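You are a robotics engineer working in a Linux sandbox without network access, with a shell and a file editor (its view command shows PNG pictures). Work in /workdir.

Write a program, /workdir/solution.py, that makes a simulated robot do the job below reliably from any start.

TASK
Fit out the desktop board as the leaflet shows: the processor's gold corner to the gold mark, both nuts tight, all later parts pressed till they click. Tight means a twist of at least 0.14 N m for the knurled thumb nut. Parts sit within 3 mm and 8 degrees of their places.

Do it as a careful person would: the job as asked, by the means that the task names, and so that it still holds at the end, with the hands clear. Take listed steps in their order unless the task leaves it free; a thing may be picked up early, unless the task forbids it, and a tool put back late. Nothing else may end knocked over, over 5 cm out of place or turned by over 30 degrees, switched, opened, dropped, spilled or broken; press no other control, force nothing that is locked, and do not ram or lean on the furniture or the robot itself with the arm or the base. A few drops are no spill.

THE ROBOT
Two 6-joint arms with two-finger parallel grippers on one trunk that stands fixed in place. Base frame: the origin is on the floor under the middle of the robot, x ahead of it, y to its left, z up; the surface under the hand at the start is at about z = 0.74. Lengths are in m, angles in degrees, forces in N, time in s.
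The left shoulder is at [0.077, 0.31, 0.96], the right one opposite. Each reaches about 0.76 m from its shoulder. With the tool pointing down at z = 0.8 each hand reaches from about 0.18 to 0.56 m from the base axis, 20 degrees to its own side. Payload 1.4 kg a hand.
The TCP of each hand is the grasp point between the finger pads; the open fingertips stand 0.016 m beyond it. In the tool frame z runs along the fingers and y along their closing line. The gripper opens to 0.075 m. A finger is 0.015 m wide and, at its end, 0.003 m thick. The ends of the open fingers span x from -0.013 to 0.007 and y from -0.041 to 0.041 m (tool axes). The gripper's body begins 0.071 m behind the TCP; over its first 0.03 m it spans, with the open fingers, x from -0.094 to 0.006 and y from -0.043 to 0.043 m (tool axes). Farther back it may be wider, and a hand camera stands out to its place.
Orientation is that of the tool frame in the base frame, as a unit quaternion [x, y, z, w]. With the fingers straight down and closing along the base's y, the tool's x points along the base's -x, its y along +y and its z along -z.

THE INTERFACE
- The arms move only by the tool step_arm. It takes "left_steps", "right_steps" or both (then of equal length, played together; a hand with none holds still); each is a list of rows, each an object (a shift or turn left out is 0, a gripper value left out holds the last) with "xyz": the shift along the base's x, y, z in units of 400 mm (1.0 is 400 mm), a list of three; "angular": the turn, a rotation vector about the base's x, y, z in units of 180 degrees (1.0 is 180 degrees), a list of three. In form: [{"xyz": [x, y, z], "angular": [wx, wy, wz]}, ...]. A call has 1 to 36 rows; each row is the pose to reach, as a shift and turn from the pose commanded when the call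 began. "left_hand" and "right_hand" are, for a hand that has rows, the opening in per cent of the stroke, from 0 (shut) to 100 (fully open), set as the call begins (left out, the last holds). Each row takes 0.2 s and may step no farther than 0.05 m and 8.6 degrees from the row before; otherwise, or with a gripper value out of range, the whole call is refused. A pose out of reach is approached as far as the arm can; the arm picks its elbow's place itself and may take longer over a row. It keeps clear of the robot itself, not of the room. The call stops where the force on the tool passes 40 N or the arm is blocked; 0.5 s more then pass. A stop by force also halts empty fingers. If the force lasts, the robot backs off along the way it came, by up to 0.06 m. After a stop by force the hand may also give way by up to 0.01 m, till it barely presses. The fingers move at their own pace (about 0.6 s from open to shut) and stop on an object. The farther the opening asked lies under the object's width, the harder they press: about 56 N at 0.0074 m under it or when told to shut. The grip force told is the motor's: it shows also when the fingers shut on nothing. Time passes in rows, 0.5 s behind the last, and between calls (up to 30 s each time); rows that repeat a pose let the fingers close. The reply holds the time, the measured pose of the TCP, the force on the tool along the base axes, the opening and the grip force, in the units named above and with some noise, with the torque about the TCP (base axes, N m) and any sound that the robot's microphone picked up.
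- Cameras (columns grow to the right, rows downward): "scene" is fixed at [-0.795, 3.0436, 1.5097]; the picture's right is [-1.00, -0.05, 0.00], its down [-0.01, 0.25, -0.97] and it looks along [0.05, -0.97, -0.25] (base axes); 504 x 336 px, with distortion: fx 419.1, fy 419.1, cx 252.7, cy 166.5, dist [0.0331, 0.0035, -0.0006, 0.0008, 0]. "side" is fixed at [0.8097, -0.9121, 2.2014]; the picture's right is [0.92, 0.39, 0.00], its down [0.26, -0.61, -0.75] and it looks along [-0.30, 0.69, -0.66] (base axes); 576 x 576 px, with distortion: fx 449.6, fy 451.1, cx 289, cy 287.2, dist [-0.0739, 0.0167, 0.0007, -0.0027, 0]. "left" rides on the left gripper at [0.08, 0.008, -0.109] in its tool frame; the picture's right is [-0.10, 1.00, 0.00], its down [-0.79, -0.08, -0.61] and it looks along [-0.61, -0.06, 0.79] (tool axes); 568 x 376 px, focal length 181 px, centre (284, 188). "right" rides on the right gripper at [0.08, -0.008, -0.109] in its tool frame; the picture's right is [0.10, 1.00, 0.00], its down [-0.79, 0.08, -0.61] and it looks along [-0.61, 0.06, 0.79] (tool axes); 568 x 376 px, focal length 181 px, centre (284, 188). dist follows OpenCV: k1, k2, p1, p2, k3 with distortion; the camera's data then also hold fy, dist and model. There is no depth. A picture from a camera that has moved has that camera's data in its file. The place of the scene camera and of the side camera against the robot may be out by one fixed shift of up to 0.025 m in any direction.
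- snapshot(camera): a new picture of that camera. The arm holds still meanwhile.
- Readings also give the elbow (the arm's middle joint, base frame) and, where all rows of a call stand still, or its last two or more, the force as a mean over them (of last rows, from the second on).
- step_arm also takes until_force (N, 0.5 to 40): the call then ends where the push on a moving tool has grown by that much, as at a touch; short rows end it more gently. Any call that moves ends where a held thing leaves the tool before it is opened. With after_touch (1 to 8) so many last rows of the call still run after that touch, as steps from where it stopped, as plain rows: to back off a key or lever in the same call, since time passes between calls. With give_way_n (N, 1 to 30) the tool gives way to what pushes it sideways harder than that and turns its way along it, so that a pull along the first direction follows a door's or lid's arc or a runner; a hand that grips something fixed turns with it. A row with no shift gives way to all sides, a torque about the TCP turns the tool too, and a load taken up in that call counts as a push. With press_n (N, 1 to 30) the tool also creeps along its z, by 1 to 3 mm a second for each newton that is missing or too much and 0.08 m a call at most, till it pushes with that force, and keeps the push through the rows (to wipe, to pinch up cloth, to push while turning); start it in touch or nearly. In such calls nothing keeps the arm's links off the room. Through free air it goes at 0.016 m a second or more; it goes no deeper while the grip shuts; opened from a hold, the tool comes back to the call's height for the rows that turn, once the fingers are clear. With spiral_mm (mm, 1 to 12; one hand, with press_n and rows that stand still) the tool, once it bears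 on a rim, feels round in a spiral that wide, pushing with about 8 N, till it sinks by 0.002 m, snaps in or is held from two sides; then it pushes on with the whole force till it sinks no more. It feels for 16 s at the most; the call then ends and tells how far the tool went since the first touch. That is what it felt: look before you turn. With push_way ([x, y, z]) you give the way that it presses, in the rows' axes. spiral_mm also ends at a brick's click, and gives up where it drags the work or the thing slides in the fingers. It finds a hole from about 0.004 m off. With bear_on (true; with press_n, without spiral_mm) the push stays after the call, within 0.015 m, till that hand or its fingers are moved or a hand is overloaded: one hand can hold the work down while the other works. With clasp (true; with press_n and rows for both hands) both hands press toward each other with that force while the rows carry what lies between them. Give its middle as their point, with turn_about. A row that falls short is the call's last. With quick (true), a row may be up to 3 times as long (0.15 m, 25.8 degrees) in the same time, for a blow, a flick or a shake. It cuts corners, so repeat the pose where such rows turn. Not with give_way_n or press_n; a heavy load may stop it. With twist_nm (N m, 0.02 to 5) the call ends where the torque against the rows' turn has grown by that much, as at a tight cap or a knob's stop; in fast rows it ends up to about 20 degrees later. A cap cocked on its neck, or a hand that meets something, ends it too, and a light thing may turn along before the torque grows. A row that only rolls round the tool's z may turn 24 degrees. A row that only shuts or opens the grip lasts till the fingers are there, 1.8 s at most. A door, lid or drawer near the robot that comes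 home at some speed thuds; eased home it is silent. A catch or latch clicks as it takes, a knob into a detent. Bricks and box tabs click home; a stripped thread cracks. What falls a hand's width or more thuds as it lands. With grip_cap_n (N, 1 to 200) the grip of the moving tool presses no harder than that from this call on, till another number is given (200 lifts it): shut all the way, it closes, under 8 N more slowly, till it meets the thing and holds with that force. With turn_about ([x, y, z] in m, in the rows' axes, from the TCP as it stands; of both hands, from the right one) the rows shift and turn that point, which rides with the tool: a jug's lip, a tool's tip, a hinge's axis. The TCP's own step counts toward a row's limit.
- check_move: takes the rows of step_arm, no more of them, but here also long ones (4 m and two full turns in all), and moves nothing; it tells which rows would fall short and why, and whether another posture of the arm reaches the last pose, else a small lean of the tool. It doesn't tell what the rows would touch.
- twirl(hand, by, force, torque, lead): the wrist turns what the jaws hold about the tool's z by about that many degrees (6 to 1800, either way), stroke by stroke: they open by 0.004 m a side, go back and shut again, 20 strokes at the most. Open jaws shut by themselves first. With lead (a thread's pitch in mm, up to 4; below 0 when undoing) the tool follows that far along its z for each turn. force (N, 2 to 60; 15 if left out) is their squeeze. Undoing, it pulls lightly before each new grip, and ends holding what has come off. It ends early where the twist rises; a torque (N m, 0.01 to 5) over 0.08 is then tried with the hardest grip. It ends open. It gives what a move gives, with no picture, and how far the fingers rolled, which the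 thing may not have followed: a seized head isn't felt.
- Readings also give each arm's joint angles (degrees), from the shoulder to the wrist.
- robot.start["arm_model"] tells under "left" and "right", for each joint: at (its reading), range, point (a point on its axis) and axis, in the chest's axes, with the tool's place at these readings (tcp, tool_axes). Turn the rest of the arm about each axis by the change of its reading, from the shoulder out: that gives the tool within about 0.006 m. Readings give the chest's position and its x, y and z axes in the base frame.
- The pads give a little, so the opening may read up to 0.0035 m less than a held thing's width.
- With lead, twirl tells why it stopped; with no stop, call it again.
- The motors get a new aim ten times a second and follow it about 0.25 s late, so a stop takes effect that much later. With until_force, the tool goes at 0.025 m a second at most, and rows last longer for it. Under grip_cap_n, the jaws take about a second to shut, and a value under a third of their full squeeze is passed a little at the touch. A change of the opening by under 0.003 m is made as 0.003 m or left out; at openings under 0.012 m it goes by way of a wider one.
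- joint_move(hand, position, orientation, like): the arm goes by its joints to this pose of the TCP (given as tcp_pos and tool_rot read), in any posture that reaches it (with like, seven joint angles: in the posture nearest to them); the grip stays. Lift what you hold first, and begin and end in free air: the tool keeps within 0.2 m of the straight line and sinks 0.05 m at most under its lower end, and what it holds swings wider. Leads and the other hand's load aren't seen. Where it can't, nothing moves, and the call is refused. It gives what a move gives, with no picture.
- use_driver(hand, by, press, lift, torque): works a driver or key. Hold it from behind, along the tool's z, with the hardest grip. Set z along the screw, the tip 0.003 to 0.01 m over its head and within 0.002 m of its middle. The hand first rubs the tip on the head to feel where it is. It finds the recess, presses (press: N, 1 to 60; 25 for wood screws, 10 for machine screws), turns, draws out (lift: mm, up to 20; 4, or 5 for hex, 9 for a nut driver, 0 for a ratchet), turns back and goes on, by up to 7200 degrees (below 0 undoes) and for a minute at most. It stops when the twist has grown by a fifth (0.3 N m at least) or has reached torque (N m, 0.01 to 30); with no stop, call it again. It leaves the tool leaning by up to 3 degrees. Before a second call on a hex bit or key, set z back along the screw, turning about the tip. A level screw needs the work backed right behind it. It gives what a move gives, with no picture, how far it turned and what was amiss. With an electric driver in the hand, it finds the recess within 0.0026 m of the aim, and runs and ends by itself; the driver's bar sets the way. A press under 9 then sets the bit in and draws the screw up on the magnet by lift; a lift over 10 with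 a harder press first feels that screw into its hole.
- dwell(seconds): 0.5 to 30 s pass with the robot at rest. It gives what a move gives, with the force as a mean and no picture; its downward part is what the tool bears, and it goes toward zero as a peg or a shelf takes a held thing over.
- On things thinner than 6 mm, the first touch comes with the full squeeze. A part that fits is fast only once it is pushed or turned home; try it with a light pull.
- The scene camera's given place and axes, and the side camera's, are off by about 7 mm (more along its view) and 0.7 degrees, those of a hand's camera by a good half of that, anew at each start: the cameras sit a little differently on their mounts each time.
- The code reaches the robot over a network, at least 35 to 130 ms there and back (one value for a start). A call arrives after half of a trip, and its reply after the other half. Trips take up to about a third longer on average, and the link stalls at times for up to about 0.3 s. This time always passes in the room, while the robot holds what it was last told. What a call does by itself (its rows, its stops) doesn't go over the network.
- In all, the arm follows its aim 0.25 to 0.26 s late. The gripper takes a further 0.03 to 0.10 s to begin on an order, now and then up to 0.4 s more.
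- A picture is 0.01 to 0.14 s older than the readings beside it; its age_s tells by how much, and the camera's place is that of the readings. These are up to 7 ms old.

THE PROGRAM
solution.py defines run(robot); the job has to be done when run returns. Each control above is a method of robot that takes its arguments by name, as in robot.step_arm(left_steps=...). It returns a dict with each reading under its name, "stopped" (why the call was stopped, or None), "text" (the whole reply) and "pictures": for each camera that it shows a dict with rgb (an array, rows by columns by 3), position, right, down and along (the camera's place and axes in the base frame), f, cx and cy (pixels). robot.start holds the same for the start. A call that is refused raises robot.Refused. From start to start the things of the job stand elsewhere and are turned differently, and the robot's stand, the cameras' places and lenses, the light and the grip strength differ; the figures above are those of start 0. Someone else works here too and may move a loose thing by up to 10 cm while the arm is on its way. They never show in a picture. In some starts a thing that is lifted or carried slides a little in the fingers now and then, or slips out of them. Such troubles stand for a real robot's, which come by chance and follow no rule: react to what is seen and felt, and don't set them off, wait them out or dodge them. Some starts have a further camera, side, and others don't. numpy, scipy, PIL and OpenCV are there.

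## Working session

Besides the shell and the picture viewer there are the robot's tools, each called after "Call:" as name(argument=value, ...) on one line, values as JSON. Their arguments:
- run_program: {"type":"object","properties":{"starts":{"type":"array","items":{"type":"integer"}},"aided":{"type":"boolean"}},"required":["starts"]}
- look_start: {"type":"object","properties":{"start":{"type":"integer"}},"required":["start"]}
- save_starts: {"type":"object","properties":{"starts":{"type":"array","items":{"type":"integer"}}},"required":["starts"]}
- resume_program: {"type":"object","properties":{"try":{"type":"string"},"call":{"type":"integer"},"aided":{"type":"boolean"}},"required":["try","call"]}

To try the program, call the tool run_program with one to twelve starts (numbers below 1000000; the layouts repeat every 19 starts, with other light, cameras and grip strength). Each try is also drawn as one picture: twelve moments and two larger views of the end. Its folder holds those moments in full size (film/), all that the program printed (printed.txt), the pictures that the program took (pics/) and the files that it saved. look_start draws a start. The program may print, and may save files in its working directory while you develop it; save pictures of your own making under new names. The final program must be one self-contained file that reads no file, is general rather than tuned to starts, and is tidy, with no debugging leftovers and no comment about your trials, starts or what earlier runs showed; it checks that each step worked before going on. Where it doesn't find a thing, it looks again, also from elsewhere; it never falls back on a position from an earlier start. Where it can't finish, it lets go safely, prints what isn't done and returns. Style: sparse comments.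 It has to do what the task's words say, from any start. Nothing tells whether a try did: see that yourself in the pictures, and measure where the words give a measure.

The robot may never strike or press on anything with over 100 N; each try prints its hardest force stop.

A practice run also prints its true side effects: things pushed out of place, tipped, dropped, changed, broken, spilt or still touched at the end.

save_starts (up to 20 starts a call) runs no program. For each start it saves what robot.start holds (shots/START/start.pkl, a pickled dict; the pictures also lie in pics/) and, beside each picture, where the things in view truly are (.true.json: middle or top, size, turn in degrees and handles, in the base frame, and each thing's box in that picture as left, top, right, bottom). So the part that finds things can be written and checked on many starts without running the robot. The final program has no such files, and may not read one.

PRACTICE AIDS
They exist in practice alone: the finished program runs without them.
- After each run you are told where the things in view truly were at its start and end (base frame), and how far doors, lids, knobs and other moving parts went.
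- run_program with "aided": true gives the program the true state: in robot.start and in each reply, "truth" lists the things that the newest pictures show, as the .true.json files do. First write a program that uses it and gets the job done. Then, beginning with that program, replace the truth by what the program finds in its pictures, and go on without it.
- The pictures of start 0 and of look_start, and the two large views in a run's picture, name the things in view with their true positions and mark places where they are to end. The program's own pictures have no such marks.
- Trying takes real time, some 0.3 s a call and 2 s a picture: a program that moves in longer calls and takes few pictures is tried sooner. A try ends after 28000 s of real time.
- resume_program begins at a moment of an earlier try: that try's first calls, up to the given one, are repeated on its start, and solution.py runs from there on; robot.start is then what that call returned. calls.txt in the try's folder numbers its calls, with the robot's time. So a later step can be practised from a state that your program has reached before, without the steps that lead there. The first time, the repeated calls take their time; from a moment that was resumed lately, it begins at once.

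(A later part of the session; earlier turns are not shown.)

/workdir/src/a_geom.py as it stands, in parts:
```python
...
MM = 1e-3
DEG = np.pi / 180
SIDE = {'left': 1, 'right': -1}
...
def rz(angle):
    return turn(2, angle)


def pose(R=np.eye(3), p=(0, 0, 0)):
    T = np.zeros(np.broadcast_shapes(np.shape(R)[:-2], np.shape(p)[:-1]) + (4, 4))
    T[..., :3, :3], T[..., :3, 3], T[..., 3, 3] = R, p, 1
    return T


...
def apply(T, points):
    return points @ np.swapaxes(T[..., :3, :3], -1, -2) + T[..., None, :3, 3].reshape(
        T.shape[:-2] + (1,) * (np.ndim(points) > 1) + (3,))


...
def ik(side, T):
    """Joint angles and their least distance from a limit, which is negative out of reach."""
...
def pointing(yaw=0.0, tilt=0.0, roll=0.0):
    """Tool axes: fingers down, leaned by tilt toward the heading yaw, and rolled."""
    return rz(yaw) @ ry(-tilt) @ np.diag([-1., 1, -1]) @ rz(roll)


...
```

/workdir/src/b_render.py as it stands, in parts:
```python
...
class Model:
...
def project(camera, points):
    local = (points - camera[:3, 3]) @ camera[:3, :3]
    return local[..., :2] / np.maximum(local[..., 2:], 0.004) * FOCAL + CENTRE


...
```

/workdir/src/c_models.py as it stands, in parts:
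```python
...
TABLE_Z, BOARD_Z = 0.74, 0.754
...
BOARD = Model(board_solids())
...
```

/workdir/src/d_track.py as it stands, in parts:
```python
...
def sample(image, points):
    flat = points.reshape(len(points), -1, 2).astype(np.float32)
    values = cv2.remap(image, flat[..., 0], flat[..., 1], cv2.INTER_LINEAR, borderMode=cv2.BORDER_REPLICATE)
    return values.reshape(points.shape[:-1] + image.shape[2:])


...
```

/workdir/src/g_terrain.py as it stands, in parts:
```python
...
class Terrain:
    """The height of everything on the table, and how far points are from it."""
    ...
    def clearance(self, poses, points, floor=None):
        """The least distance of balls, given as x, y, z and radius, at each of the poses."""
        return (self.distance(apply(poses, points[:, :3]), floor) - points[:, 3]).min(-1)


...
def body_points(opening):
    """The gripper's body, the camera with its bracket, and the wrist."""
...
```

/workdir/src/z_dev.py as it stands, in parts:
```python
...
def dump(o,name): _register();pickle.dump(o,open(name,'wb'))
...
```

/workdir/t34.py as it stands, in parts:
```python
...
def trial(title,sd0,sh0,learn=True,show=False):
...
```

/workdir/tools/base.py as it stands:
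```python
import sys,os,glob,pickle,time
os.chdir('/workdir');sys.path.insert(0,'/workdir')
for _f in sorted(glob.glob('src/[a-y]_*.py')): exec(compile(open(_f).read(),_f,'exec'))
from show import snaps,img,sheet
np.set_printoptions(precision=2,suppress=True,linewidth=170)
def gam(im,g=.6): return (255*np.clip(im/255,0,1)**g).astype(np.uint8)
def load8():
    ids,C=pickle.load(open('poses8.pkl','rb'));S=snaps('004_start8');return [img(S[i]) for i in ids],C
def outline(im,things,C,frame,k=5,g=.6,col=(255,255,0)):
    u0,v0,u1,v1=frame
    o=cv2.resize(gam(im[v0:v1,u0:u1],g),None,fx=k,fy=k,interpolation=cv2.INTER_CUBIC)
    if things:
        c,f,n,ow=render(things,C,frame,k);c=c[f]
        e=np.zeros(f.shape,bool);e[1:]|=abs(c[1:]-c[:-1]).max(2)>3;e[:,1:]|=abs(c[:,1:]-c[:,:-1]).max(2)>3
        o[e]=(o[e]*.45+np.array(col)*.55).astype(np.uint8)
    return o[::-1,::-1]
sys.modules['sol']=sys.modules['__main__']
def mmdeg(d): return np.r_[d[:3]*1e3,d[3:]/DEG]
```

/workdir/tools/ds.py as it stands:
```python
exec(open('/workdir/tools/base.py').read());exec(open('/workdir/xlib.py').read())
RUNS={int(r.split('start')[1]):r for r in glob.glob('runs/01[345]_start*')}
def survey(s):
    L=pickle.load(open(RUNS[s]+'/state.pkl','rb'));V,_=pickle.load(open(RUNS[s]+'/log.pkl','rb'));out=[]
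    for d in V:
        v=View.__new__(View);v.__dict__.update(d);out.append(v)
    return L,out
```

View /workdir/v/mosaic8.png

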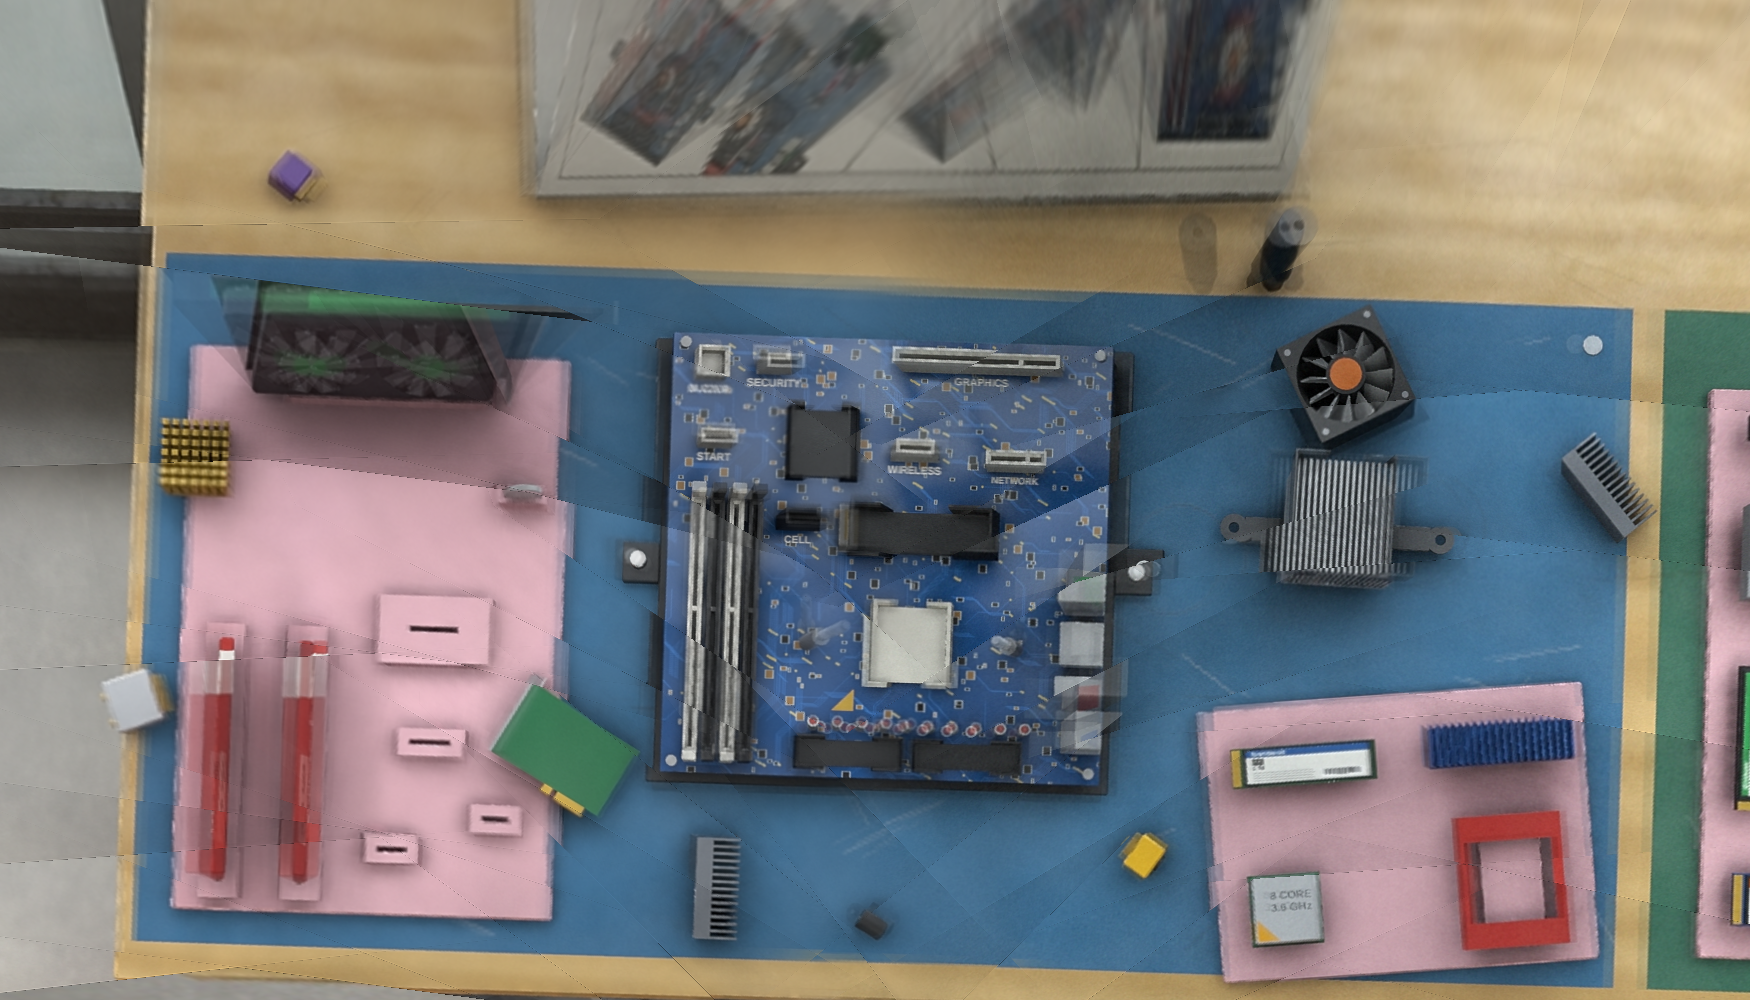

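View /workdir/v/leaflet.png

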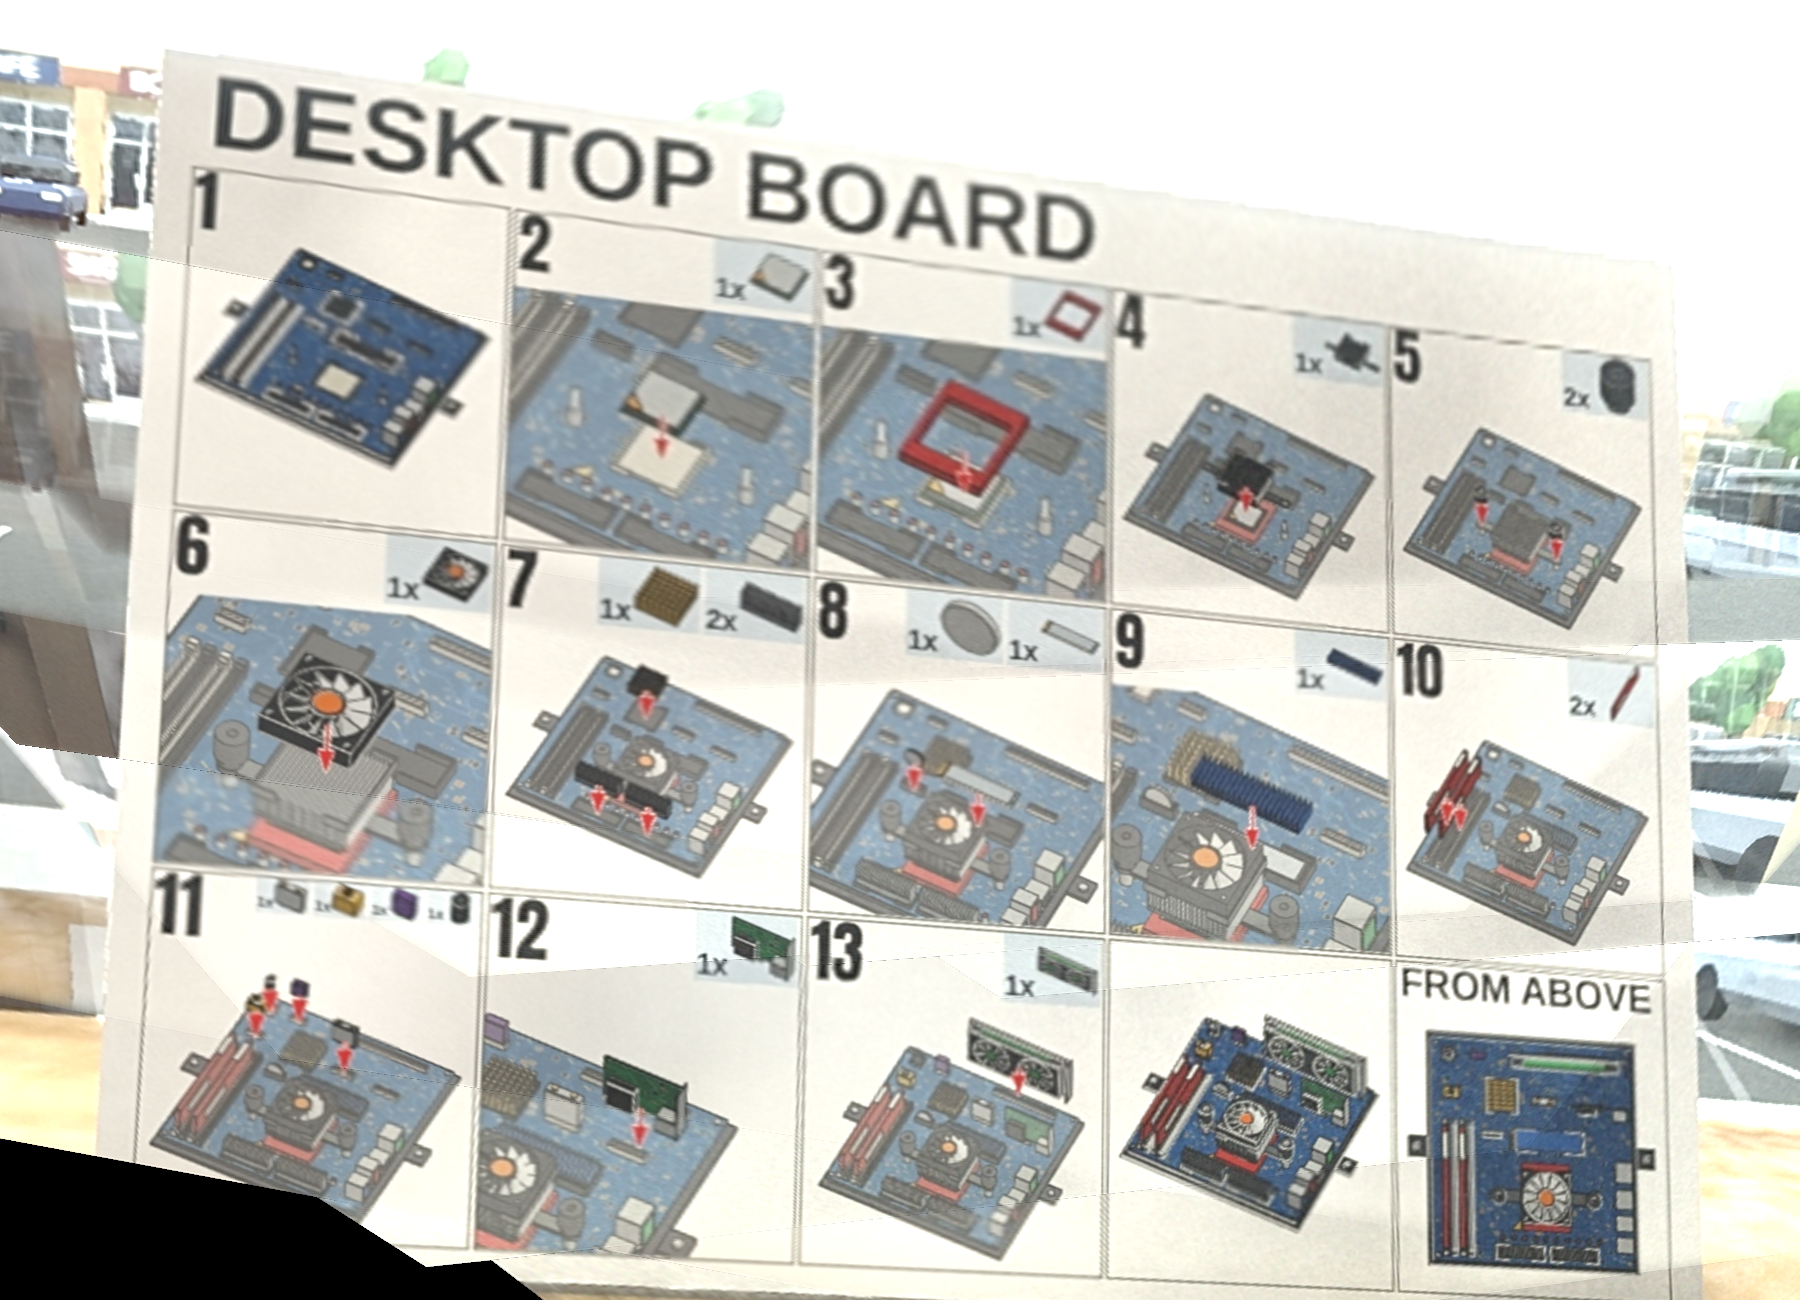

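```bash
cd /workdir; cat t33.py; cat tab.py; python3 -c "
import json,glob
d=json.load(open(glob.glob('shots/8/pics/*right.true.json')[0]))
print(json.dumps(d)[:2500])"; ls runs/013_start0* | head -30; ls runs
```

```text
exec(open('tools/base.py').read());import scipy.linalg as sl
D=pickle.load(open('caldata.pkl','rb'));names=list(D[0][0][0][2]);n=len(names);ix={k:i for i,k in enumerate(names)}
S=[]
for rows,fing,mx in D:
    A=[];y=[];N=[];JJ=[]
    for k,r,f,noise,Jj in rows:
        a=np.zeros((6,2*n+3));a[:,k*n:(k+1)*n]=np.array([f[m] for m in names]).T;a[[0,1,5],[-3,-2,-1]]=-MM,-MM,-DEG;A.append(a);N.append(noise);JJ.append(Jj)
        y.append(-r+a[:,k*n+ix['mt0']:k*n+ix['mt0']+1][:,0]*0+sum(f['mt%d'%i]*mx[k][i]/MM+f['mr%d'%i]*mx[k][3+i]/DEG for i in range(3)))
    for k,r,J,noise in fing:
        a=np.zeros((6,2*n+3));cols=[k*n+ix[m] for m in('mt0','mt1','mt2','mr0','mr1','mr2')];a[:,cols]=J;A.append(a);N.append(noise);JJ.append(np.zeros((6,6)));y.append(-r+J@mmdeg(mx[k]))
    S.append((np.vstack(A),np.concatenate(y),N,JJ))
base=dict(off=2,lag=.05,tau=.1,sin=.2,cos=.2,sinb=.1,sgn=.05,ax=.1,flex=.02,len=.5,tip=.5,tipr=.2,mt=4,mr=.4)
kind=lambda m:m.rstrip('0123456789');sd=np.array([base[kind(m)] for m in names],float);mu=np.zeros(n);jit=np.array([.06,.04,.04,.06,.06,.06])*DEG
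sh=np.array([.3 if kind(m)=='off' else .5 if kind(m) in('tau','lag','flex','sgn') else 1 if kind(m)=='mt' else .3 if kind(m)!='len' else 2 for m in names])
for it in range(60):
    P=np.r_[sd,sd,20,20,3]**2;H=np.diag(sh**-2.);g=np.zeros(n);K=[]
    for A,y,N,JJ in S:
        Nn=sl.block_diag(*[a+(J*jit**2)@J.T for a,J in zip(N,JJ)]);Ci=np.linalg.inv(Nn+(A*P)@A.T);B=A[:,:n]+A[:,n:2*n];H+=B.T@Ci@B;g+=B.T@Ci@y;K.append((Ci,B))
    Hi=np.linalg.inv(H);mu=Hi@g;num=np.zeros(n);den=np.zeros(n);jn=np.zeros(6);jd=np.zeros(6);chi=0;cnt=0
    for (A,y,N,JJ),(Ci,B) in zip(S,K):
        al=Ci@(y-B@mu);u=A.T@al;w=(A*(Ci@A)).sum(0);num+=u[:n]**2+u[n:2*n]**2;den+=w[:n]+w[n:2*n];chi+=al@(y-B@mu);cnt+=len(y)
        for i,J in enumerate(JJ): s_=slice(6*i,6*i+6);jn+=(J.T@al[s_])**2;jd+=np.diag(J.T@Ci[s_,s_]@J)
    sd=sd*np.sqrt(num/np.maximum(den,1e-12)).clip(.7,1.4);jit=jit*np.sqrt(jn/jd)
    sh=np.sqrt(np.maximum(mu**2/np.maximum(1-np.diag(Hi)/sh**2,1e-3),1e-8)) if it>10 else sh
print('chi',chi/cnt,'jit',jit/DEG)
for i,m in enumerate(names):
    if abs(mu[i])>2*np.sqrt(Hi[i,i]) or sd[i]>.3*base[kind(m)]: print('%s %.2f(%.2f) sd %.2f'%(m,mu[i],np.sqrt(Hi[i,i]),sd[i]),end=' | ')
import json,glob,pickle
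for s in range(19):
    th={}
    for f in glob.glob(f'shots/{s}/pics/*.true.json'):
        for t in json.load(open(f))['things']:
            th[(t['name'],tuple(t['centre']))]=t
    d=pickle.load(open(f'shots/{s}/start.pkl','rb'))
    print('==',s,list(d['pictures']),d['left_tcp_pos'],d['right_tcp_pos'],d['chest position'])
    for k in sorted(th):
        t=th[k]; print('   ',t['name'],t['centre'],t['size'],t['yaw'],t['tilt'],t['foot_top_z'],{a:b for a,b in t.items() if a not in('name','centre','size','yaw','tilt','foot_top_z','box')} or '')
{"time_s": 0.0, "things": [{"name": "desktop processor", "centre": [0.324, -0.253, 0.756], "size": [0.04, 0.04, 0.007], "yaw": -84.0, "tilt": 0, "foot_top_z": [0.753, 0.76], "box": [185, 92, 215, 118]}, {"name": "socket frame", "centre": [0.344, -0.379, 0.757], "size": [0.058, 0.074, 0.008], "yaw": -84.0, "tilt": 0, "foot_top_z": [0.753, 0.761], "box": [96, 85, 155, 132]}, {"name": "finned cooler", "centre": [0.536, -0.275, 0.757], "size": [0.132, 0.062, 0.034], "yaw": -92.0, "tilt": 0, "foot_top_z": [0.74, 0.774], "box": [179, 185, 216, 208]}, {"name": "knurled thumb nut", "centre": [0.686, -0.194, 0.752], "size": [0.02, 0.02, 0.024], "yaw": 50.0, "tilt": 0, "foot_top_z": [0.74, 0.764], "box": [238, 234, 246, 244]}, {"name": "knurled thumb nut", "centre": [0.69, -0.238, 0.752], "size": [0.02, 0.02, 0.024], "yaw": -10.0, "tilt": 0, "foot_top_z": [0.74, 0.764]}, {"name": "cooler fan", "centre": [0.623, -0.277, 0.747], "size": [0.058, 0.058, 0.015], "yaw": 28.0, "tilt": 0, "foot_top_z": [0.74, 0.755]}, {"name": "red memory stick", "centre": [0.388, 0.341, 0.763], "size": [0.007, 0.133, 0.034], "yaw": -90.0, "tilt": 0, "foot_top_z": [0.746, 0.78], "box": [467, 140, 536, 202]}, {"name": "red memory stick", "centre": [0.388, 0.295, 0.763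], "size": [0.007, 0.133, 0.034], "yaw": -90.0, "tilt": 0, "foot_top_z": [0.746, 0.78], "box": [449, 137, 512, 200]}, {"name": "stick drive", "centre": [0.405, -0.261, 0.755], "size": [0.08, 0.022, 0.004], "yaw": -84.0, "tilt": 0, "foot_top_z": [0.753, 0.757], "box": [182, 143, 225, 154]}, {"name": "drive heat sink", "centre": [0.42, -0.37, 0.758], "size": [0.08, 0.022, 0.011], "yaw": -84.0, "tilt": 0, "foot_top_z": [0.753, 0.764], "box": [123, 144, 171, 157]}, {"name": "long heat sink", "centre": [0.566, -0.425, 0.747], "size": [0.056, 0.014, 0.024], "yaw": 40.0, "tilt": 90, "foot_top_z": [0.74, 0.754], "box": [132, 189, 162, 210]}, {"name": "long heat sink", "centre": [0.326, 0.063, 0.747], "size": [0.056, 0.014, 0.024], "yaw": -1.0, "tilt": 90, "foot_top_z": [0.74, 0.754], "box": [364, 108, 391, 142]}, {"name": "square heat sink", "centre": [0.556, 0.361, 0.752], "size": [0.036, 0.036, 0.015], "yaw": 0.0, "tilt": 0, "foot_top_z": [0.745, 0.76], "box": [436, 217, 461, 231]}, {"name": "twin fan video card", "centre": [0.601, 0.261, 0.781], "size": [0.147, 0.017, 0.07], "yaw": -90.0, "tilt": 0, "foot_top_z": [0.746, 0.816], "box": [387, 229, 442, 254]}, {"name": "fast network card", "centre": [0.401, 0.151, 0.748], "size": [0.06
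calls.txt
film
film.png
log.pkl
pics
plays.pkl
printed.txt
solution.py
state.pkl
002_start1
003_start0
004_start8
005_start8
006_start8
007_start8
008_start8
009_start8
010_start8
011_start8
012_start8
013_start0
013_start1
013_start11
014_start10
014_start12
014_start13
014_start14
014_start2
014_start3
014_start4
014_start5
014_start6
014_start7
014_start8
014_start9
015_start15
015_start16
015_start17
015_start18
```

```bash
cd /workdir; cat > t40.py <<'E'
exec(open('tools/ds.py').read())
B={}
for s in range(19):
    L=pickle.load(open(RUNS[s]+'/state.pkl','rb'));b=L.cal.board;B[s]=pose(rz(np.arctan2(b[1,0],b[0,0])),(b[0,3],b[1,3],BOARD_Z))
pickle.dump(B,open('boards.pkl','wb'))
P=lambda x,y,z=0:pose(p=np.array([x,y,z])*MM)
seated=[(processor,P(-48,-15,3)),(socket_frame,P(-48,-15)),(cooler,P(-48,-15,10)),(nut,P(-48,43,17)),(nut,P(-48,-73,17)),(fan,P(-48,-15,40)),(square_sink,P(62,38,1.5)),(long_sink,P(-109,18,1)),(long_sink,P(-109,-48,1)),(cell,P(18,50,1)),(drive_sink,P(14,-20,5.5)),(memory,P(-42,106,1.5)),(memory,P(-42,86,1.5))]
seated=[(Model(f()),T) for f,T in seated]
T={'wire':(58,-14,30,30),'start':(62,98,18,20),'sec':(104,66,22,18),'buzz':(104,102,15,12),'net':(54,-70,48,66),'cell':(18,50,15,20),'sq':(62,38,12,36),'m2':(14,-20,8,22)}
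tl=np.arange(0,56,1)*DEG
for s in range(19):
    b=B[s];ter=Terrain([(BOARD,b)]+[(m,b@t) for m,t in seated]);out=[]
    for n,(x,y,z,w) in T.items():
        r=[]
        for side in SIDE:
            G=b@pose(pointing(0,tl),np.array([x,y,z])*MM)@pose(p=(0,0,-.008));q,room=ik(side,G);c=ter.clearance(G,body_points(w*MM+.008))
            ok=room>4*DEG;r.append('%s%2d'%(side[0],tl[ok].min()/DEG) if ok.any() else side[0]+'--')
        out.append('%s %s/%2d'%(n,''.join(r),tl[c>.003].max()/DEG))
    print(s,(b[:2,3]*1e3).round(),'%.0f'%(np.arctan2(b[1,0],b[0,0])/DEG),' '.join(out))
E
python3 t40.py
```

```text
0 [545.  36.] 1 wire l31r38/38 start l20r--/40 sec l32r--/42 buzz l29r--/39 net l40r29/55 cell l14r40/47 sq l25r48/44 m2 l22r26/46
1 [570. -73.] 1 wire l--r29/38 start l37r45/40 sec l53r50/42 buzz l47r--/39 net l--r25/55 cell l34r27/45 sq l47r36/44 m2 l48r18/46
2 [497. -35.] -1 wire l32r17/38 start l17r36/40 sec l29r39/42 buzz l26r47/39 net l43r11/55 cell l12r17/45 sq l24r25/44 m2 l22r 6/46
3 [519. -58.] 2 wire l42r20/38 start l23r35/40 sec l37r39/42 buzz l32r45/39 net l--r14/55 cell l20r18/47 sq l32r26/44 m2 l33r 9/46
4 [509. -12.] 2 wire l31r23/38 start l16r42/40 sec l29r46/42 buzz l25r53/39 net l42r17/55 cell l11r23/47 sq l23r31/44 m2 l22r12/46
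5 [561. -62.] 1 wire l53r29/38 start l33r44/40 sec l48r49/42 buzz l43r--/39 net l--r24/55 cell l31r26/47 sq l43r35/44 m2 l44r17/46
6 [514. -74.] 0 wire l44r17/38 start l25r32/40 sec l39r36/42 buzz l34r42/39 net l--r12/55 cell l22r14/47 sq l34r23/44 m2 l35r 6/46
7 [ 502. -128.] -0 wire l55r10/38 start l29r21/40 sec l46r27/42 buzz l39r31/39 net l--r 6/55 cell l29r 6/47 sq l42r14/44 m2 l47r 0/46
8 [511. -39.] -2 wire l36r20/38 start l20r38/40 sec l34r42/42 buzz l29r49/39 net l47r13/55 cell l16r20/47 sq l28r27/44 m2 l26r 8/46
9 [509. -91.] -2 wire l46r14/38 start l27r29/40 sec l41r33/40 buzz l36r39/39 net l--r 9/55 cell l24r12/47 sq l36r20/44 m2 l37r 3/46
10 [511. -71.] 0 wire l43r16/38 start l23r31/40 sec l38r36/42 buzz l32r42/39 net l--r11/55 cell l21r14/47 sq l33r22/44 m2 l34r 5/46
11 [611. -18.] 0 wire l--r45/38 start l40r--/40 sec l--r--/40 buzz l51r--/39 net l--r39/55 cell l35r45/45 sq l48r55/44 m2 l46r34/46
12 [512. -25.] -0 wire l33r22/38 start l18r41/40 sec l32r44/42 buzz l27r52/39 net l45r14/55 cell l14r22/47 sq l26r29/44 m2 l24r10/46
13 [549. -95.] -2 wire l--r23/38 start l36r38/40 sec l52r43/40 buzz l46r49/39 net l--r18/55 cell l33r21/47 sq l46r29/44 m2 l47r12/46
14 [496. -91.] -2 wire l43r11/38 start l24r26/40 sec l38r31/42 buzz l33r36/39 net l--r 6/55 cell l21r 9/45 sq l33r17/44 m2 l34r 0/46
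15 [557. -69.] 1 wire l53r27/38 start l33r42/40 sec l48r47/42 buzz l43r54/39 net l--r22/55 cell l31r25/47 sq l43r33/44 m2 l44r16/46
16 [555.  18.] -1 wire l36r38/38 start l24r--/40 sec l37r--/42 buzz l34r--/39 net l45r29/55 cell l19r40/47 sq l29r48/44 m2 l26r26/46
17 [ 548. -124.] -0 wire l--r20/38 start l40r32/40 sec l--r38/42 buzz l50r43/39 net l--r17/55 cell l39r16/47 sq l52r25/44 m2 l--r 9/46
18 [570. -97.] -2 wire l--r27/38 start l41r42/40 sec l--r48/42 buzz l52r54/39 net l--r22/55 cell l38r25/47 sq l52r33/44 m2 l52r16/46
```

```bash
cd /workdir; cat t32.py; sed -i 's/^trial(.G.,\(.*\),True)$/trial("G",\1,True,True)/' t34.py; time python3 t34.py
```

```text
exec(open('tools/ds.py').read())
def moments(side,q):
    T,o,ax=chain(side,q)
    c=np.array([o[1:3].mean(0),o[2:4].mean(0),.3*o[3]+.7*o[4],apply(T,np.array([-.044,0,-.15])),apply(T,np.array([-.035,0,-.09]))])
    w=-9.81*np.array([1.4,1,.45,.4,.65])[:,None]*Z
    return np.array([np.cross(c-o[j],w)[max(0,j-1):].sum(0) for j in range(6)])
D=[]
for s in range(19):
    L=pickle.load(open(RUNS[s]+'/state.pkl','rb'));cal=L.cal;rows=[];fing=[]
    cal.x[-4:-1]=0;B=cal.board;c=B[:3,3]
    for k,side in enumerate(SIDE):
        jc,mc=cal.columns(side);off=cal.x[jc][:6];mt=cal.mount(side)
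        for q,terms,seen,noise in cal.sightings[side]:
            lag=np.diag(terms[:,12:18]);qt=q+off;T,o,ax=chain(side,qt);C=T@mt;r=difference(C@seen,B)
            tw=lambda a,p:np.r_[np.cross(a,c-p),a];Jj=np.array([tw(ax[j],o[j]) for j in range(6)]).T;f={}
            tau=weight_torque(side,q);M=moments(side,qt);R=np.eye(3);sw=q-(0,.7,0,.3,0,0)
            for j in range(6):
                f['off%d'%j]=Jj[:,j]*DEG;f['lag%d'%j]=Jj[:,j]*lag[j]*DEG
                if j: f['tau%d'%j]=Jj[:,j]*tau[j]*DEG
                f['sin%d'%j]=Jj[:,j]*np.sin(sw[j])*DEG;f['cos%d'%j]=Jj[:,j]*(1-np.cos(sw[j]))*DEG
                f['sinb%d'%j]=Jj[:,j]*(np.sin(2*sw[j])-2*np.sin(sw[j]))*DEG
                if j>2: f['sgn%d'%j]=Jj[:,j]*np.tanh(tau[j]/.05)*DEG
                for i in range(3):
                    if i!=AXES[j]: f['ax%d%d'%(j,i)]=tw(R[:,i],o[j])*DEG;f['flex%d%d'%(j,i)]=tw(R[:,i],o[j])*DEG*(M[j]@R[:,i])
                    f['len%d%d'%(j,i)]=np.r_[R[:,i],0,0,0]*MM
                R=R@turn(AXES[j],qt[j])
            for i in range(3):
                f['tip%d'%i]=np.r_[T[:3,i],0,0,0]*MM;f['tipr%d'%i]=tw(T[:3,i],T[:3,3])*DEG
                f['mt%d'%i]=np.r_[C[:3,i],0,0,0]*MM;f['mr%d'%i]=tw(C[:3,i],C[:3,3])*DEG
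            r0=r-Jj@off
            rows.append((k,r0,f,noise,Jj))
        J=carry(-mt[:3,3])@np.kron(np.eye(2),mt[:3,:3])*np.r_[[MM]*3,[DEG]*3]
        for seen,W in cal.fingers[side]: fing.append((k,difference(mt@seen,np.eye(4)),J,np.linalg.inv(W)))
    D.append((rows,fing,[cal.x[cal.columns(s_)[1]] for s_ in SIDE]))
pickle.dump(D,open('caldata.pkl','wb'))
A ev -37446 loo [1.58 2.05 1.03 0.19 0.25 0.24] 290 jit [0.06 0.04 0.04 0.06 0.06 0.06]
B ev -37453 loo [1.57 2.05 1.04 0.19 0.25 0.24] 290 jit [0.06 0.04 0.04 0.06 0.06 0.06]
C ev -38898 loo [1.17 1.3  0.72 0.16 0.19 0.18] 290 jit [0.13 0.02 0.03 0.1  0.11 0.06]
off0 -0.17 sd 1.21 | lag0 -0.09 sd 0.00 | sin0 0.14 sd 0.06 | cos0 -0.10 sd 0.53 | ax01 -1.02 sd 0.00 | off1 1.23 sd 0.18 | lag1 -0.06 sd 0.02 | tau1 -0.02 sd 0.01 | sin1 0.06 sd 0.09 | cos1 -0.84 sd 0.07 | off2 -0.81 sd 0.40 | lag2 -0.01 sd 0.02 | tau2 0.23 sd 0.02 | sin2 0.07 sd 0.07 | cos2 0.54 sd 0.28 | off3 -0.28 sd 2.00 | lag3 0.04 sd 0.05 | tau3 0.20 sd 0.08 | sin3 0.29 sd 0.01 | cos3 -0.48 sd 0.18 | off4 -0.03 sd 1.33 | lag4 -0.05 sd 0.00 | tau4 -1.02 sd 0.01 | sin4 -1.26 sd 0.00 | cos4 0.61 sd 0.09 | off5 -0.50 sd 2.07 | lag5 0.02 sd 0.04 | tau5 -0.12 sd 2.32 | sin5 -0.06 sd 0.06 | cos5 -0.03 sd 0.00 | mt0 -0.00 sd 2.11 | mr0 0.00 sd 0.25 | mt1 0.00 sd 2.41 | mr1 -0.00 sd 0.23 | mt2 -0.00 sd 6.18 | mr2 -0.00 sd 0.22
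D ev -38874 loo [1.13 1.21 0.7  0.15 0.19 0.18] 290 jit [0.12 0.02 0.04 0.1  0.1  0.06]
E ev -38927 loo [1.12 1.18 0.69 0.16 0.18 0.18] 290 jit [0.12 0.02 0.04 0.1  0.11 0.07]
F ev -38994 loo [1.06 1.02 0.73 0.15 0.19 0.16] 290 jit [0.1  0.02 0.04 0.1  0.12 0.06]
G ev -38986 loo [0.99 0.95 0.7  0.15 0.18 0.15] 290 jit [0.09 0.02 0.04 0.09 0.11 0.06]
off0 -0.18 sd 1.21 | lag0 -0.05 sd 0.01 | sin0 0.59 sd 0.12 | cos0 -1.08 sd 0.12 | sinb0 1.85 sd 0.00 | ax00 -0.05 sd 0.00 | flex00 0.50 sd 0.00 | len00 -0.84 sd 0.00 | ax01 -0.72 sd 0.00 | flex01 0.48 sd 0.00 | len01 -0.04 sd 0.00 | len02 2.09 sd 0.00 | off1 0.17 sd 0.18 | lag1 -0.06 sd 0.02 | tau1 -0.44 sd 0.01 | sin1 -0.08 sd 0.05 | cos1 0.14 sd 0.09 | sinb1 0.84 sd 0.00 | ax10 0.31 sd 0.00 | flex10 0.56 sd 0.00 | len10 1.08 sd 0.00 | len11 0.48 sd 0.00 | ax12 -0.20 sd 0.00 | flex12 0.00 sd 0.00 | len12 2.09 sd 0.00 | off2 0.31 sd 0.46 | lag2 -0.00 sd 0.03 | tau2 -0.01 sd 0.02 | sin2 0.29 sd 0.08 | cos2 0.16 sd 0.23 | sinb2 0.09 sd 0.00 | ax20 -0.08 sd 0.00 | flex20 0.46 sd 0.00 | len20 -0.28 sd 0.00 | len21 0.48 sd 0.00 | ax22 0.06 sd 0.00 | flex22 0.79 sd 0.00 | len22 -1.84 sd 0.00 | off3 -0.06 sd 1.96 | lag3 0.04 sd 0.04 | tau3 0.31 sd 0.09 | sin3 0.55 sd 0.01 | cos3 -0.37 sd 0.06 | sinb3 -0.08 sd 0.00 | sgn3 0.09 sd 0.00 | ax30 -0.29 sd 0.00 | flex30 0.10 sd 0.00 | len30 -0.42 sd 0.00 | len31 0.48 sd 0.00 | ax32 0.09 sd 0.00 | flex32 0.03 sd 0.00 | len32 -0.89 sd 0.00 | off4 -0.01 sd 1.36 | lag4 -0.06 sd 0.01 | tau4 0.08 sd 0.01 | sin4 0.05 sd 0.00 | cos4 1.12 sd 0.05 | sinb4 3.32 sd 0.00 | sgn4 -0.04 sd 0.00 | ax40 -0.01 sd 0.00 | flex40 0.43 sd 0.00 | len40 1.21 sd 0.00 | ax41 -0.02 sd 0.00 | flex41 0.04 sd 0.00 | len41 0.48 sd 0.00 | len42 0.26 sd 0.00 | off5 -0.28 sd 2.06 | lag5 0.02 sd 0.05 | tau5 0.10 sd 1.47 | sin5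 -0.18 sd 0.06 | cos5 -0.00 sd 0.00 | sinb5 -0.13 sd 0.00 | sgn5 0.06 sd 0.00 | len50 -1.29 sd 0.00 | ax51 -0.70 sd 0.00 | flex51 0.26 sd 0.00 | len51 0.49 sd 0.00 | ax52 -0.01 sd 0.00 | flex52 -0.26 sd 0.00 | len52 0.26 sd 0.00 | tip0 0.41 sd 0.00 | tipr0 0.02 sd 0.00 | mt0 -0.00 sd 2.11 | mr0 0.00 sd 0.28 | tip1 -0.18 sd 0.00 | tipr1 0.05 sd 0.00 | mt1 0.00 sd 2.44 | mr1 -0.00 sd 0.23 | tip2 -1.29 sd 0.00 | tipr2 -0.26 sd 0.00 | mt2 -0.00 sd 6.18 | mr2 -0.00 sd 0.22
H ev -39173 loo [0.86 0.85 0.62 0.14 0.16 0.15] 290 jit [0.08 0.02 0.04 0.06 0.06 0.04]
real	0m3.364s
user	0m6.569s
sys	0m0.044s
```

```bash
cd /workdir; cat > t41.py <<'E'
exec(open('tools/ds.py').read())
out=[]
for s in (1,7,11,16):
    L,V=survey(s)
    out.append(np.hstack([V[i].pixels[::-1,::-1] for i in (5,7,16)]))
    r=[]
    for v in V:
        pts=apply(L.cal.board,np.array([(x,y,-.014) for x in np.arange(-.2,.14,.01) for y in np.arange(-.35,.35,.01) if abs(y)>.155 or x<-.14]))
        px=project(v.camera,pts);ok=(px>0).all(1)&(px<(567,375)).all(1);c=sample(v.pixels,px[ok][:,None])[:,0].astype(float);m=c[:,2]>c[:,0]*1.5
        r.append(np.median(c[m],0) if m.sum()>20 else np.zeros(3))
    print(s,np.array(r).astype(int).tolist())
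cv2.imwrite('v/a.png',np.vstack(out)[...,::-1])
E
python3 t41.py
```

```text
1 [[46, 77, 98], [57, 96, 124], [39, 67, 87], [58, 98, 126], [50, 85, 108], [58, 98, 125], [65, 107, 136], [47, 80, 104], [46, 78, 101], [46, 79, 103], [54, 89, 117], [46, 79, 104], [58, 100, 130], [51, 86, 112], [57, 98, 127], [59, 101, 132], [0, 0, 0], [50, 85, 110]]
7 [[47, 80, 107], [58, 97, 129], [49, 80, 107], [60, 99, 132], [49, 81, 108], [57, 96, 128], [63, 106, 141], [70, 118, 155], [73, 120, 158], [57, 93, 123], [64, 105, 138], [54, 89, 117], [70, 116, 152], [52, 84, 112], [61, 100, 133], [73, 119, 156], [0, 0, 0], [67, 106, 139]]
11 [[50, 81, 100], [58, 95, 118], [54, 86, 106], [62, 101, 125], [49, 78, 96], [55, 91, 112], [64, 104, 128], [53, 86, 107], [51, 82, 102], [60, 95, 113], [73, 114, 137], [54, 85, 101], [69, 112, 133], [59, 93, 112], [75, 119, 141], [75, 115, 134], [52, 81, 96], [59, 93, 110]]
16 [[69, 97, 115], [76, 109, 128], [55, 78, 92], [82, 117, 138], [72, 103, 122], [85, 120, 142], [78, 110, 130], [63, 90, 108], [55, 78, 93], [68, 104, 126], [75, 114, 138], [50, 76, 91], [76, 116, 140], [67, 102, 124], [76, 117, 141], [84, 128, 154], [0, 0, 0], [58, 87, 105]]
```

View /workdir/v/a.png

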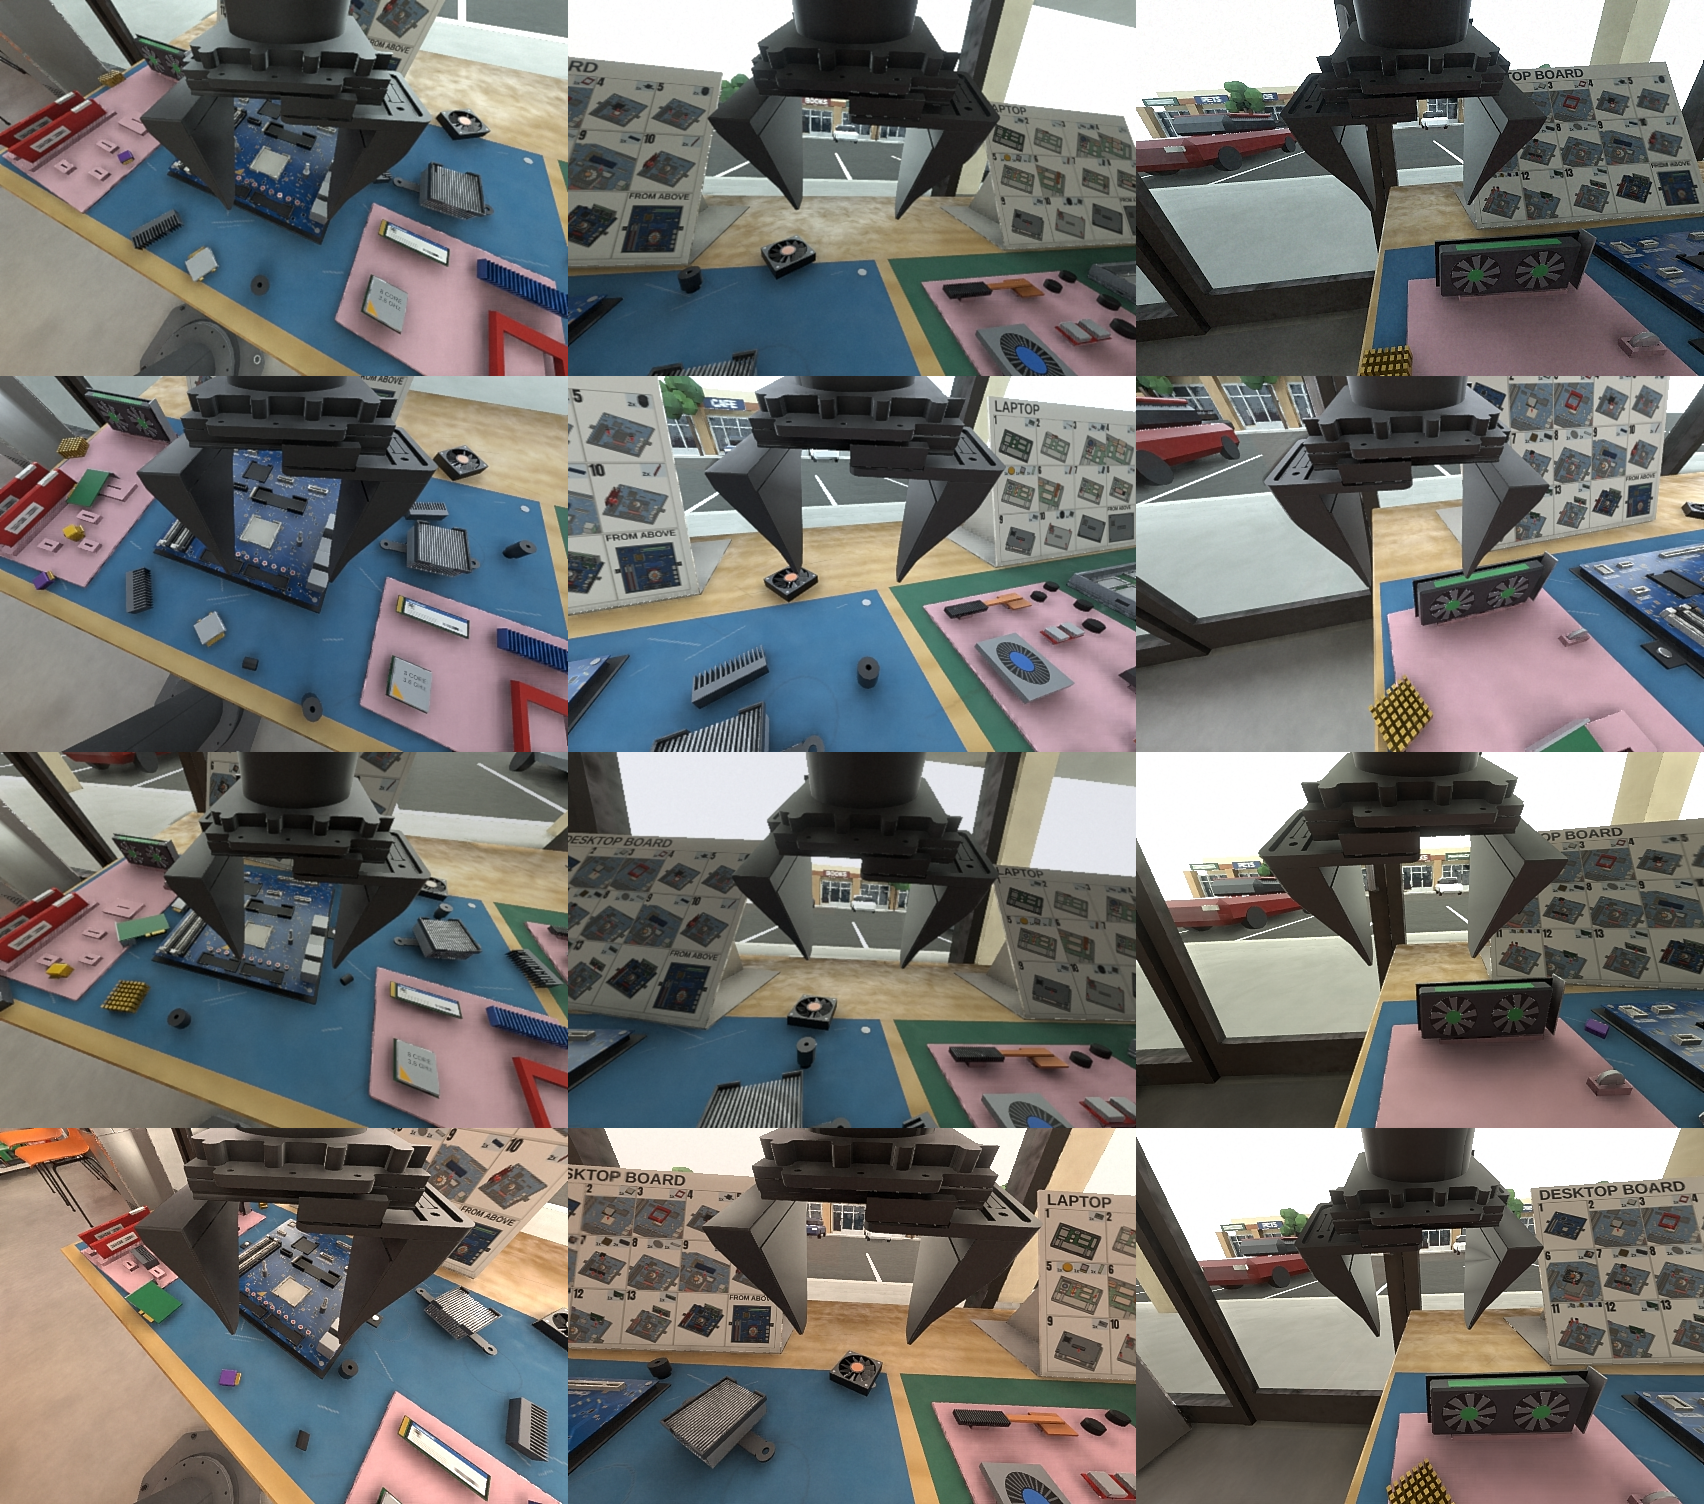

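```bash
cd /workdir; cp -r src dev/src_old; cat > t42.py <<'E'
exec(open('t34.py').read().split('cur=dict')[0])
cur=dict(off=2.5,tau1=.15,tau2=.4,tau3=.8,tau4=.5,tau5=.5,lag=.1,sin=.3,cos=.15,mt=5,mt2=9,mr=.6)
trial('C',cur,dict(ax01=3,off=.5,tau=.3,lag=.2,sin=.5,cos=.5,sinb=1),True,True)
E
python3 t42.py; cat dev/kin.py | head -40; grep -n "" runs/013_start0/printed.txt | tail -5
```

```text
C ev -39012 loo [1.06 1.05 0.72 0.15 0.19 0.16] 290 jit [0.1  0.01 0.04 0.11 0.12 0.07]
off0 -0.12 sd 1.21 | lag0 -0.07 sd 0.01 | sin0 0.52 sd 0.10 | cos0 -1.08 sd 0.13 | sinb0 1.84 sd 0.00 | ax01 -1.00 sd 0.00 | off1 0.80 sd 0.19 | lag1 -0.06 sd 0.02 | tau1 0.02 sd 0.01 | sin1 -0.02 sd 0.08 | cos1 -0.72 sd 0.05 | sinb1 1.33 sd 0.00 | off2 -0.50 sd 0.41 | lag2 -0.01 sd 0.02 | tau2 0.18 sd 0.01 | sin2 0.10 sd 0.07 | cos2 0.22 sd 0.23 | sinb2 0.26 sd 0.00 | off3 -0.23 sd 2.00 | lag3 0.04 sd 0.05 | tau3 0.23 sd 0.08 | sin3 0.26 sd 0.02 | cos3 -0.29 sd 0.17 | sinb3 0.09 sd 0.00 | off4 -0.02 sd 1.34 | lag4 -0.06 sd 0.00 | tau4 -0.08 sd 0.01 | sin4 -0.75 sd 0.00 | cos4 0.36 sd 0.06 | sinb4 0.87 sd 0.00 | off5 -0.38 sd 2.08 | lag5 0.02 sd 0.04 | tau5 -0.04 sd 2.05 | sin5 -0.11 sd 0.06 | cos5 -0.01 sd 0.00 | sinb5 -0.07 sd 0.00 | mt0 -0.00 sd 2.12 | mr0 0.00 sd 0.26 | mt1 0.00 sd 2.42 | mr1 -0.00 sd 0.23 | mt2 -0.00 sd 6.18 | mr2 -0.00 sd 0.22
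import numpy as np, cv2, pickle, time
from scipy.spatial.transform import Rotation as Rot

SIDE = {'left': 1, 'right': -1}
TOOL = np.array([[0., 0, 1], [0, 1, 0], [-1, 0, 0]])
LOW = np.radians([-140, -88, -76, -88, -88, -118])
HIGH = np.radians([140, 118, 85, 88, 88, 118])


def rx(a):
    c, s = np.cos(a), np.sin(a)
    return np.array([[1, 0, 0], [0, c, -s], [0, s, c]])


def ry(a):
    c, s = np.cos(a), np.sin(a)
    return np.array([[c, 0, s], [0, 1, 0], [-s, 0, c]])


def rz(a):
    c, s = np.cos(a), np.sin(a)
    return np.array([[c, -s, 0], [s, c, 0], [0, 0, 1]])


def pose(R=np.eye(3), p=(0, 0, 0)):
    T = np.eye(4)
    T[:3, :3], T[:3, 3] = R, p
    return T


def inv(T):
    return pose(T[:3, :3].T, -T[:3, :3].T @ T[:3, 3])


def rotvec(R):
    return Rot.from_matrix(R).as_rotvec()


def fk(side, q, frames=False):
    p, R, out = np.array([0.06, 0.3 * SIDE[side], 0.96]), np.eye(3), []
1:36 area d [-0.95 -4.8   1.78 -0.18 -0.24 -0.53] share 0.35 n 83
2:board [544.62  35.73 751.12] [0.16 1.07 1.22]
3:saved state 39
```

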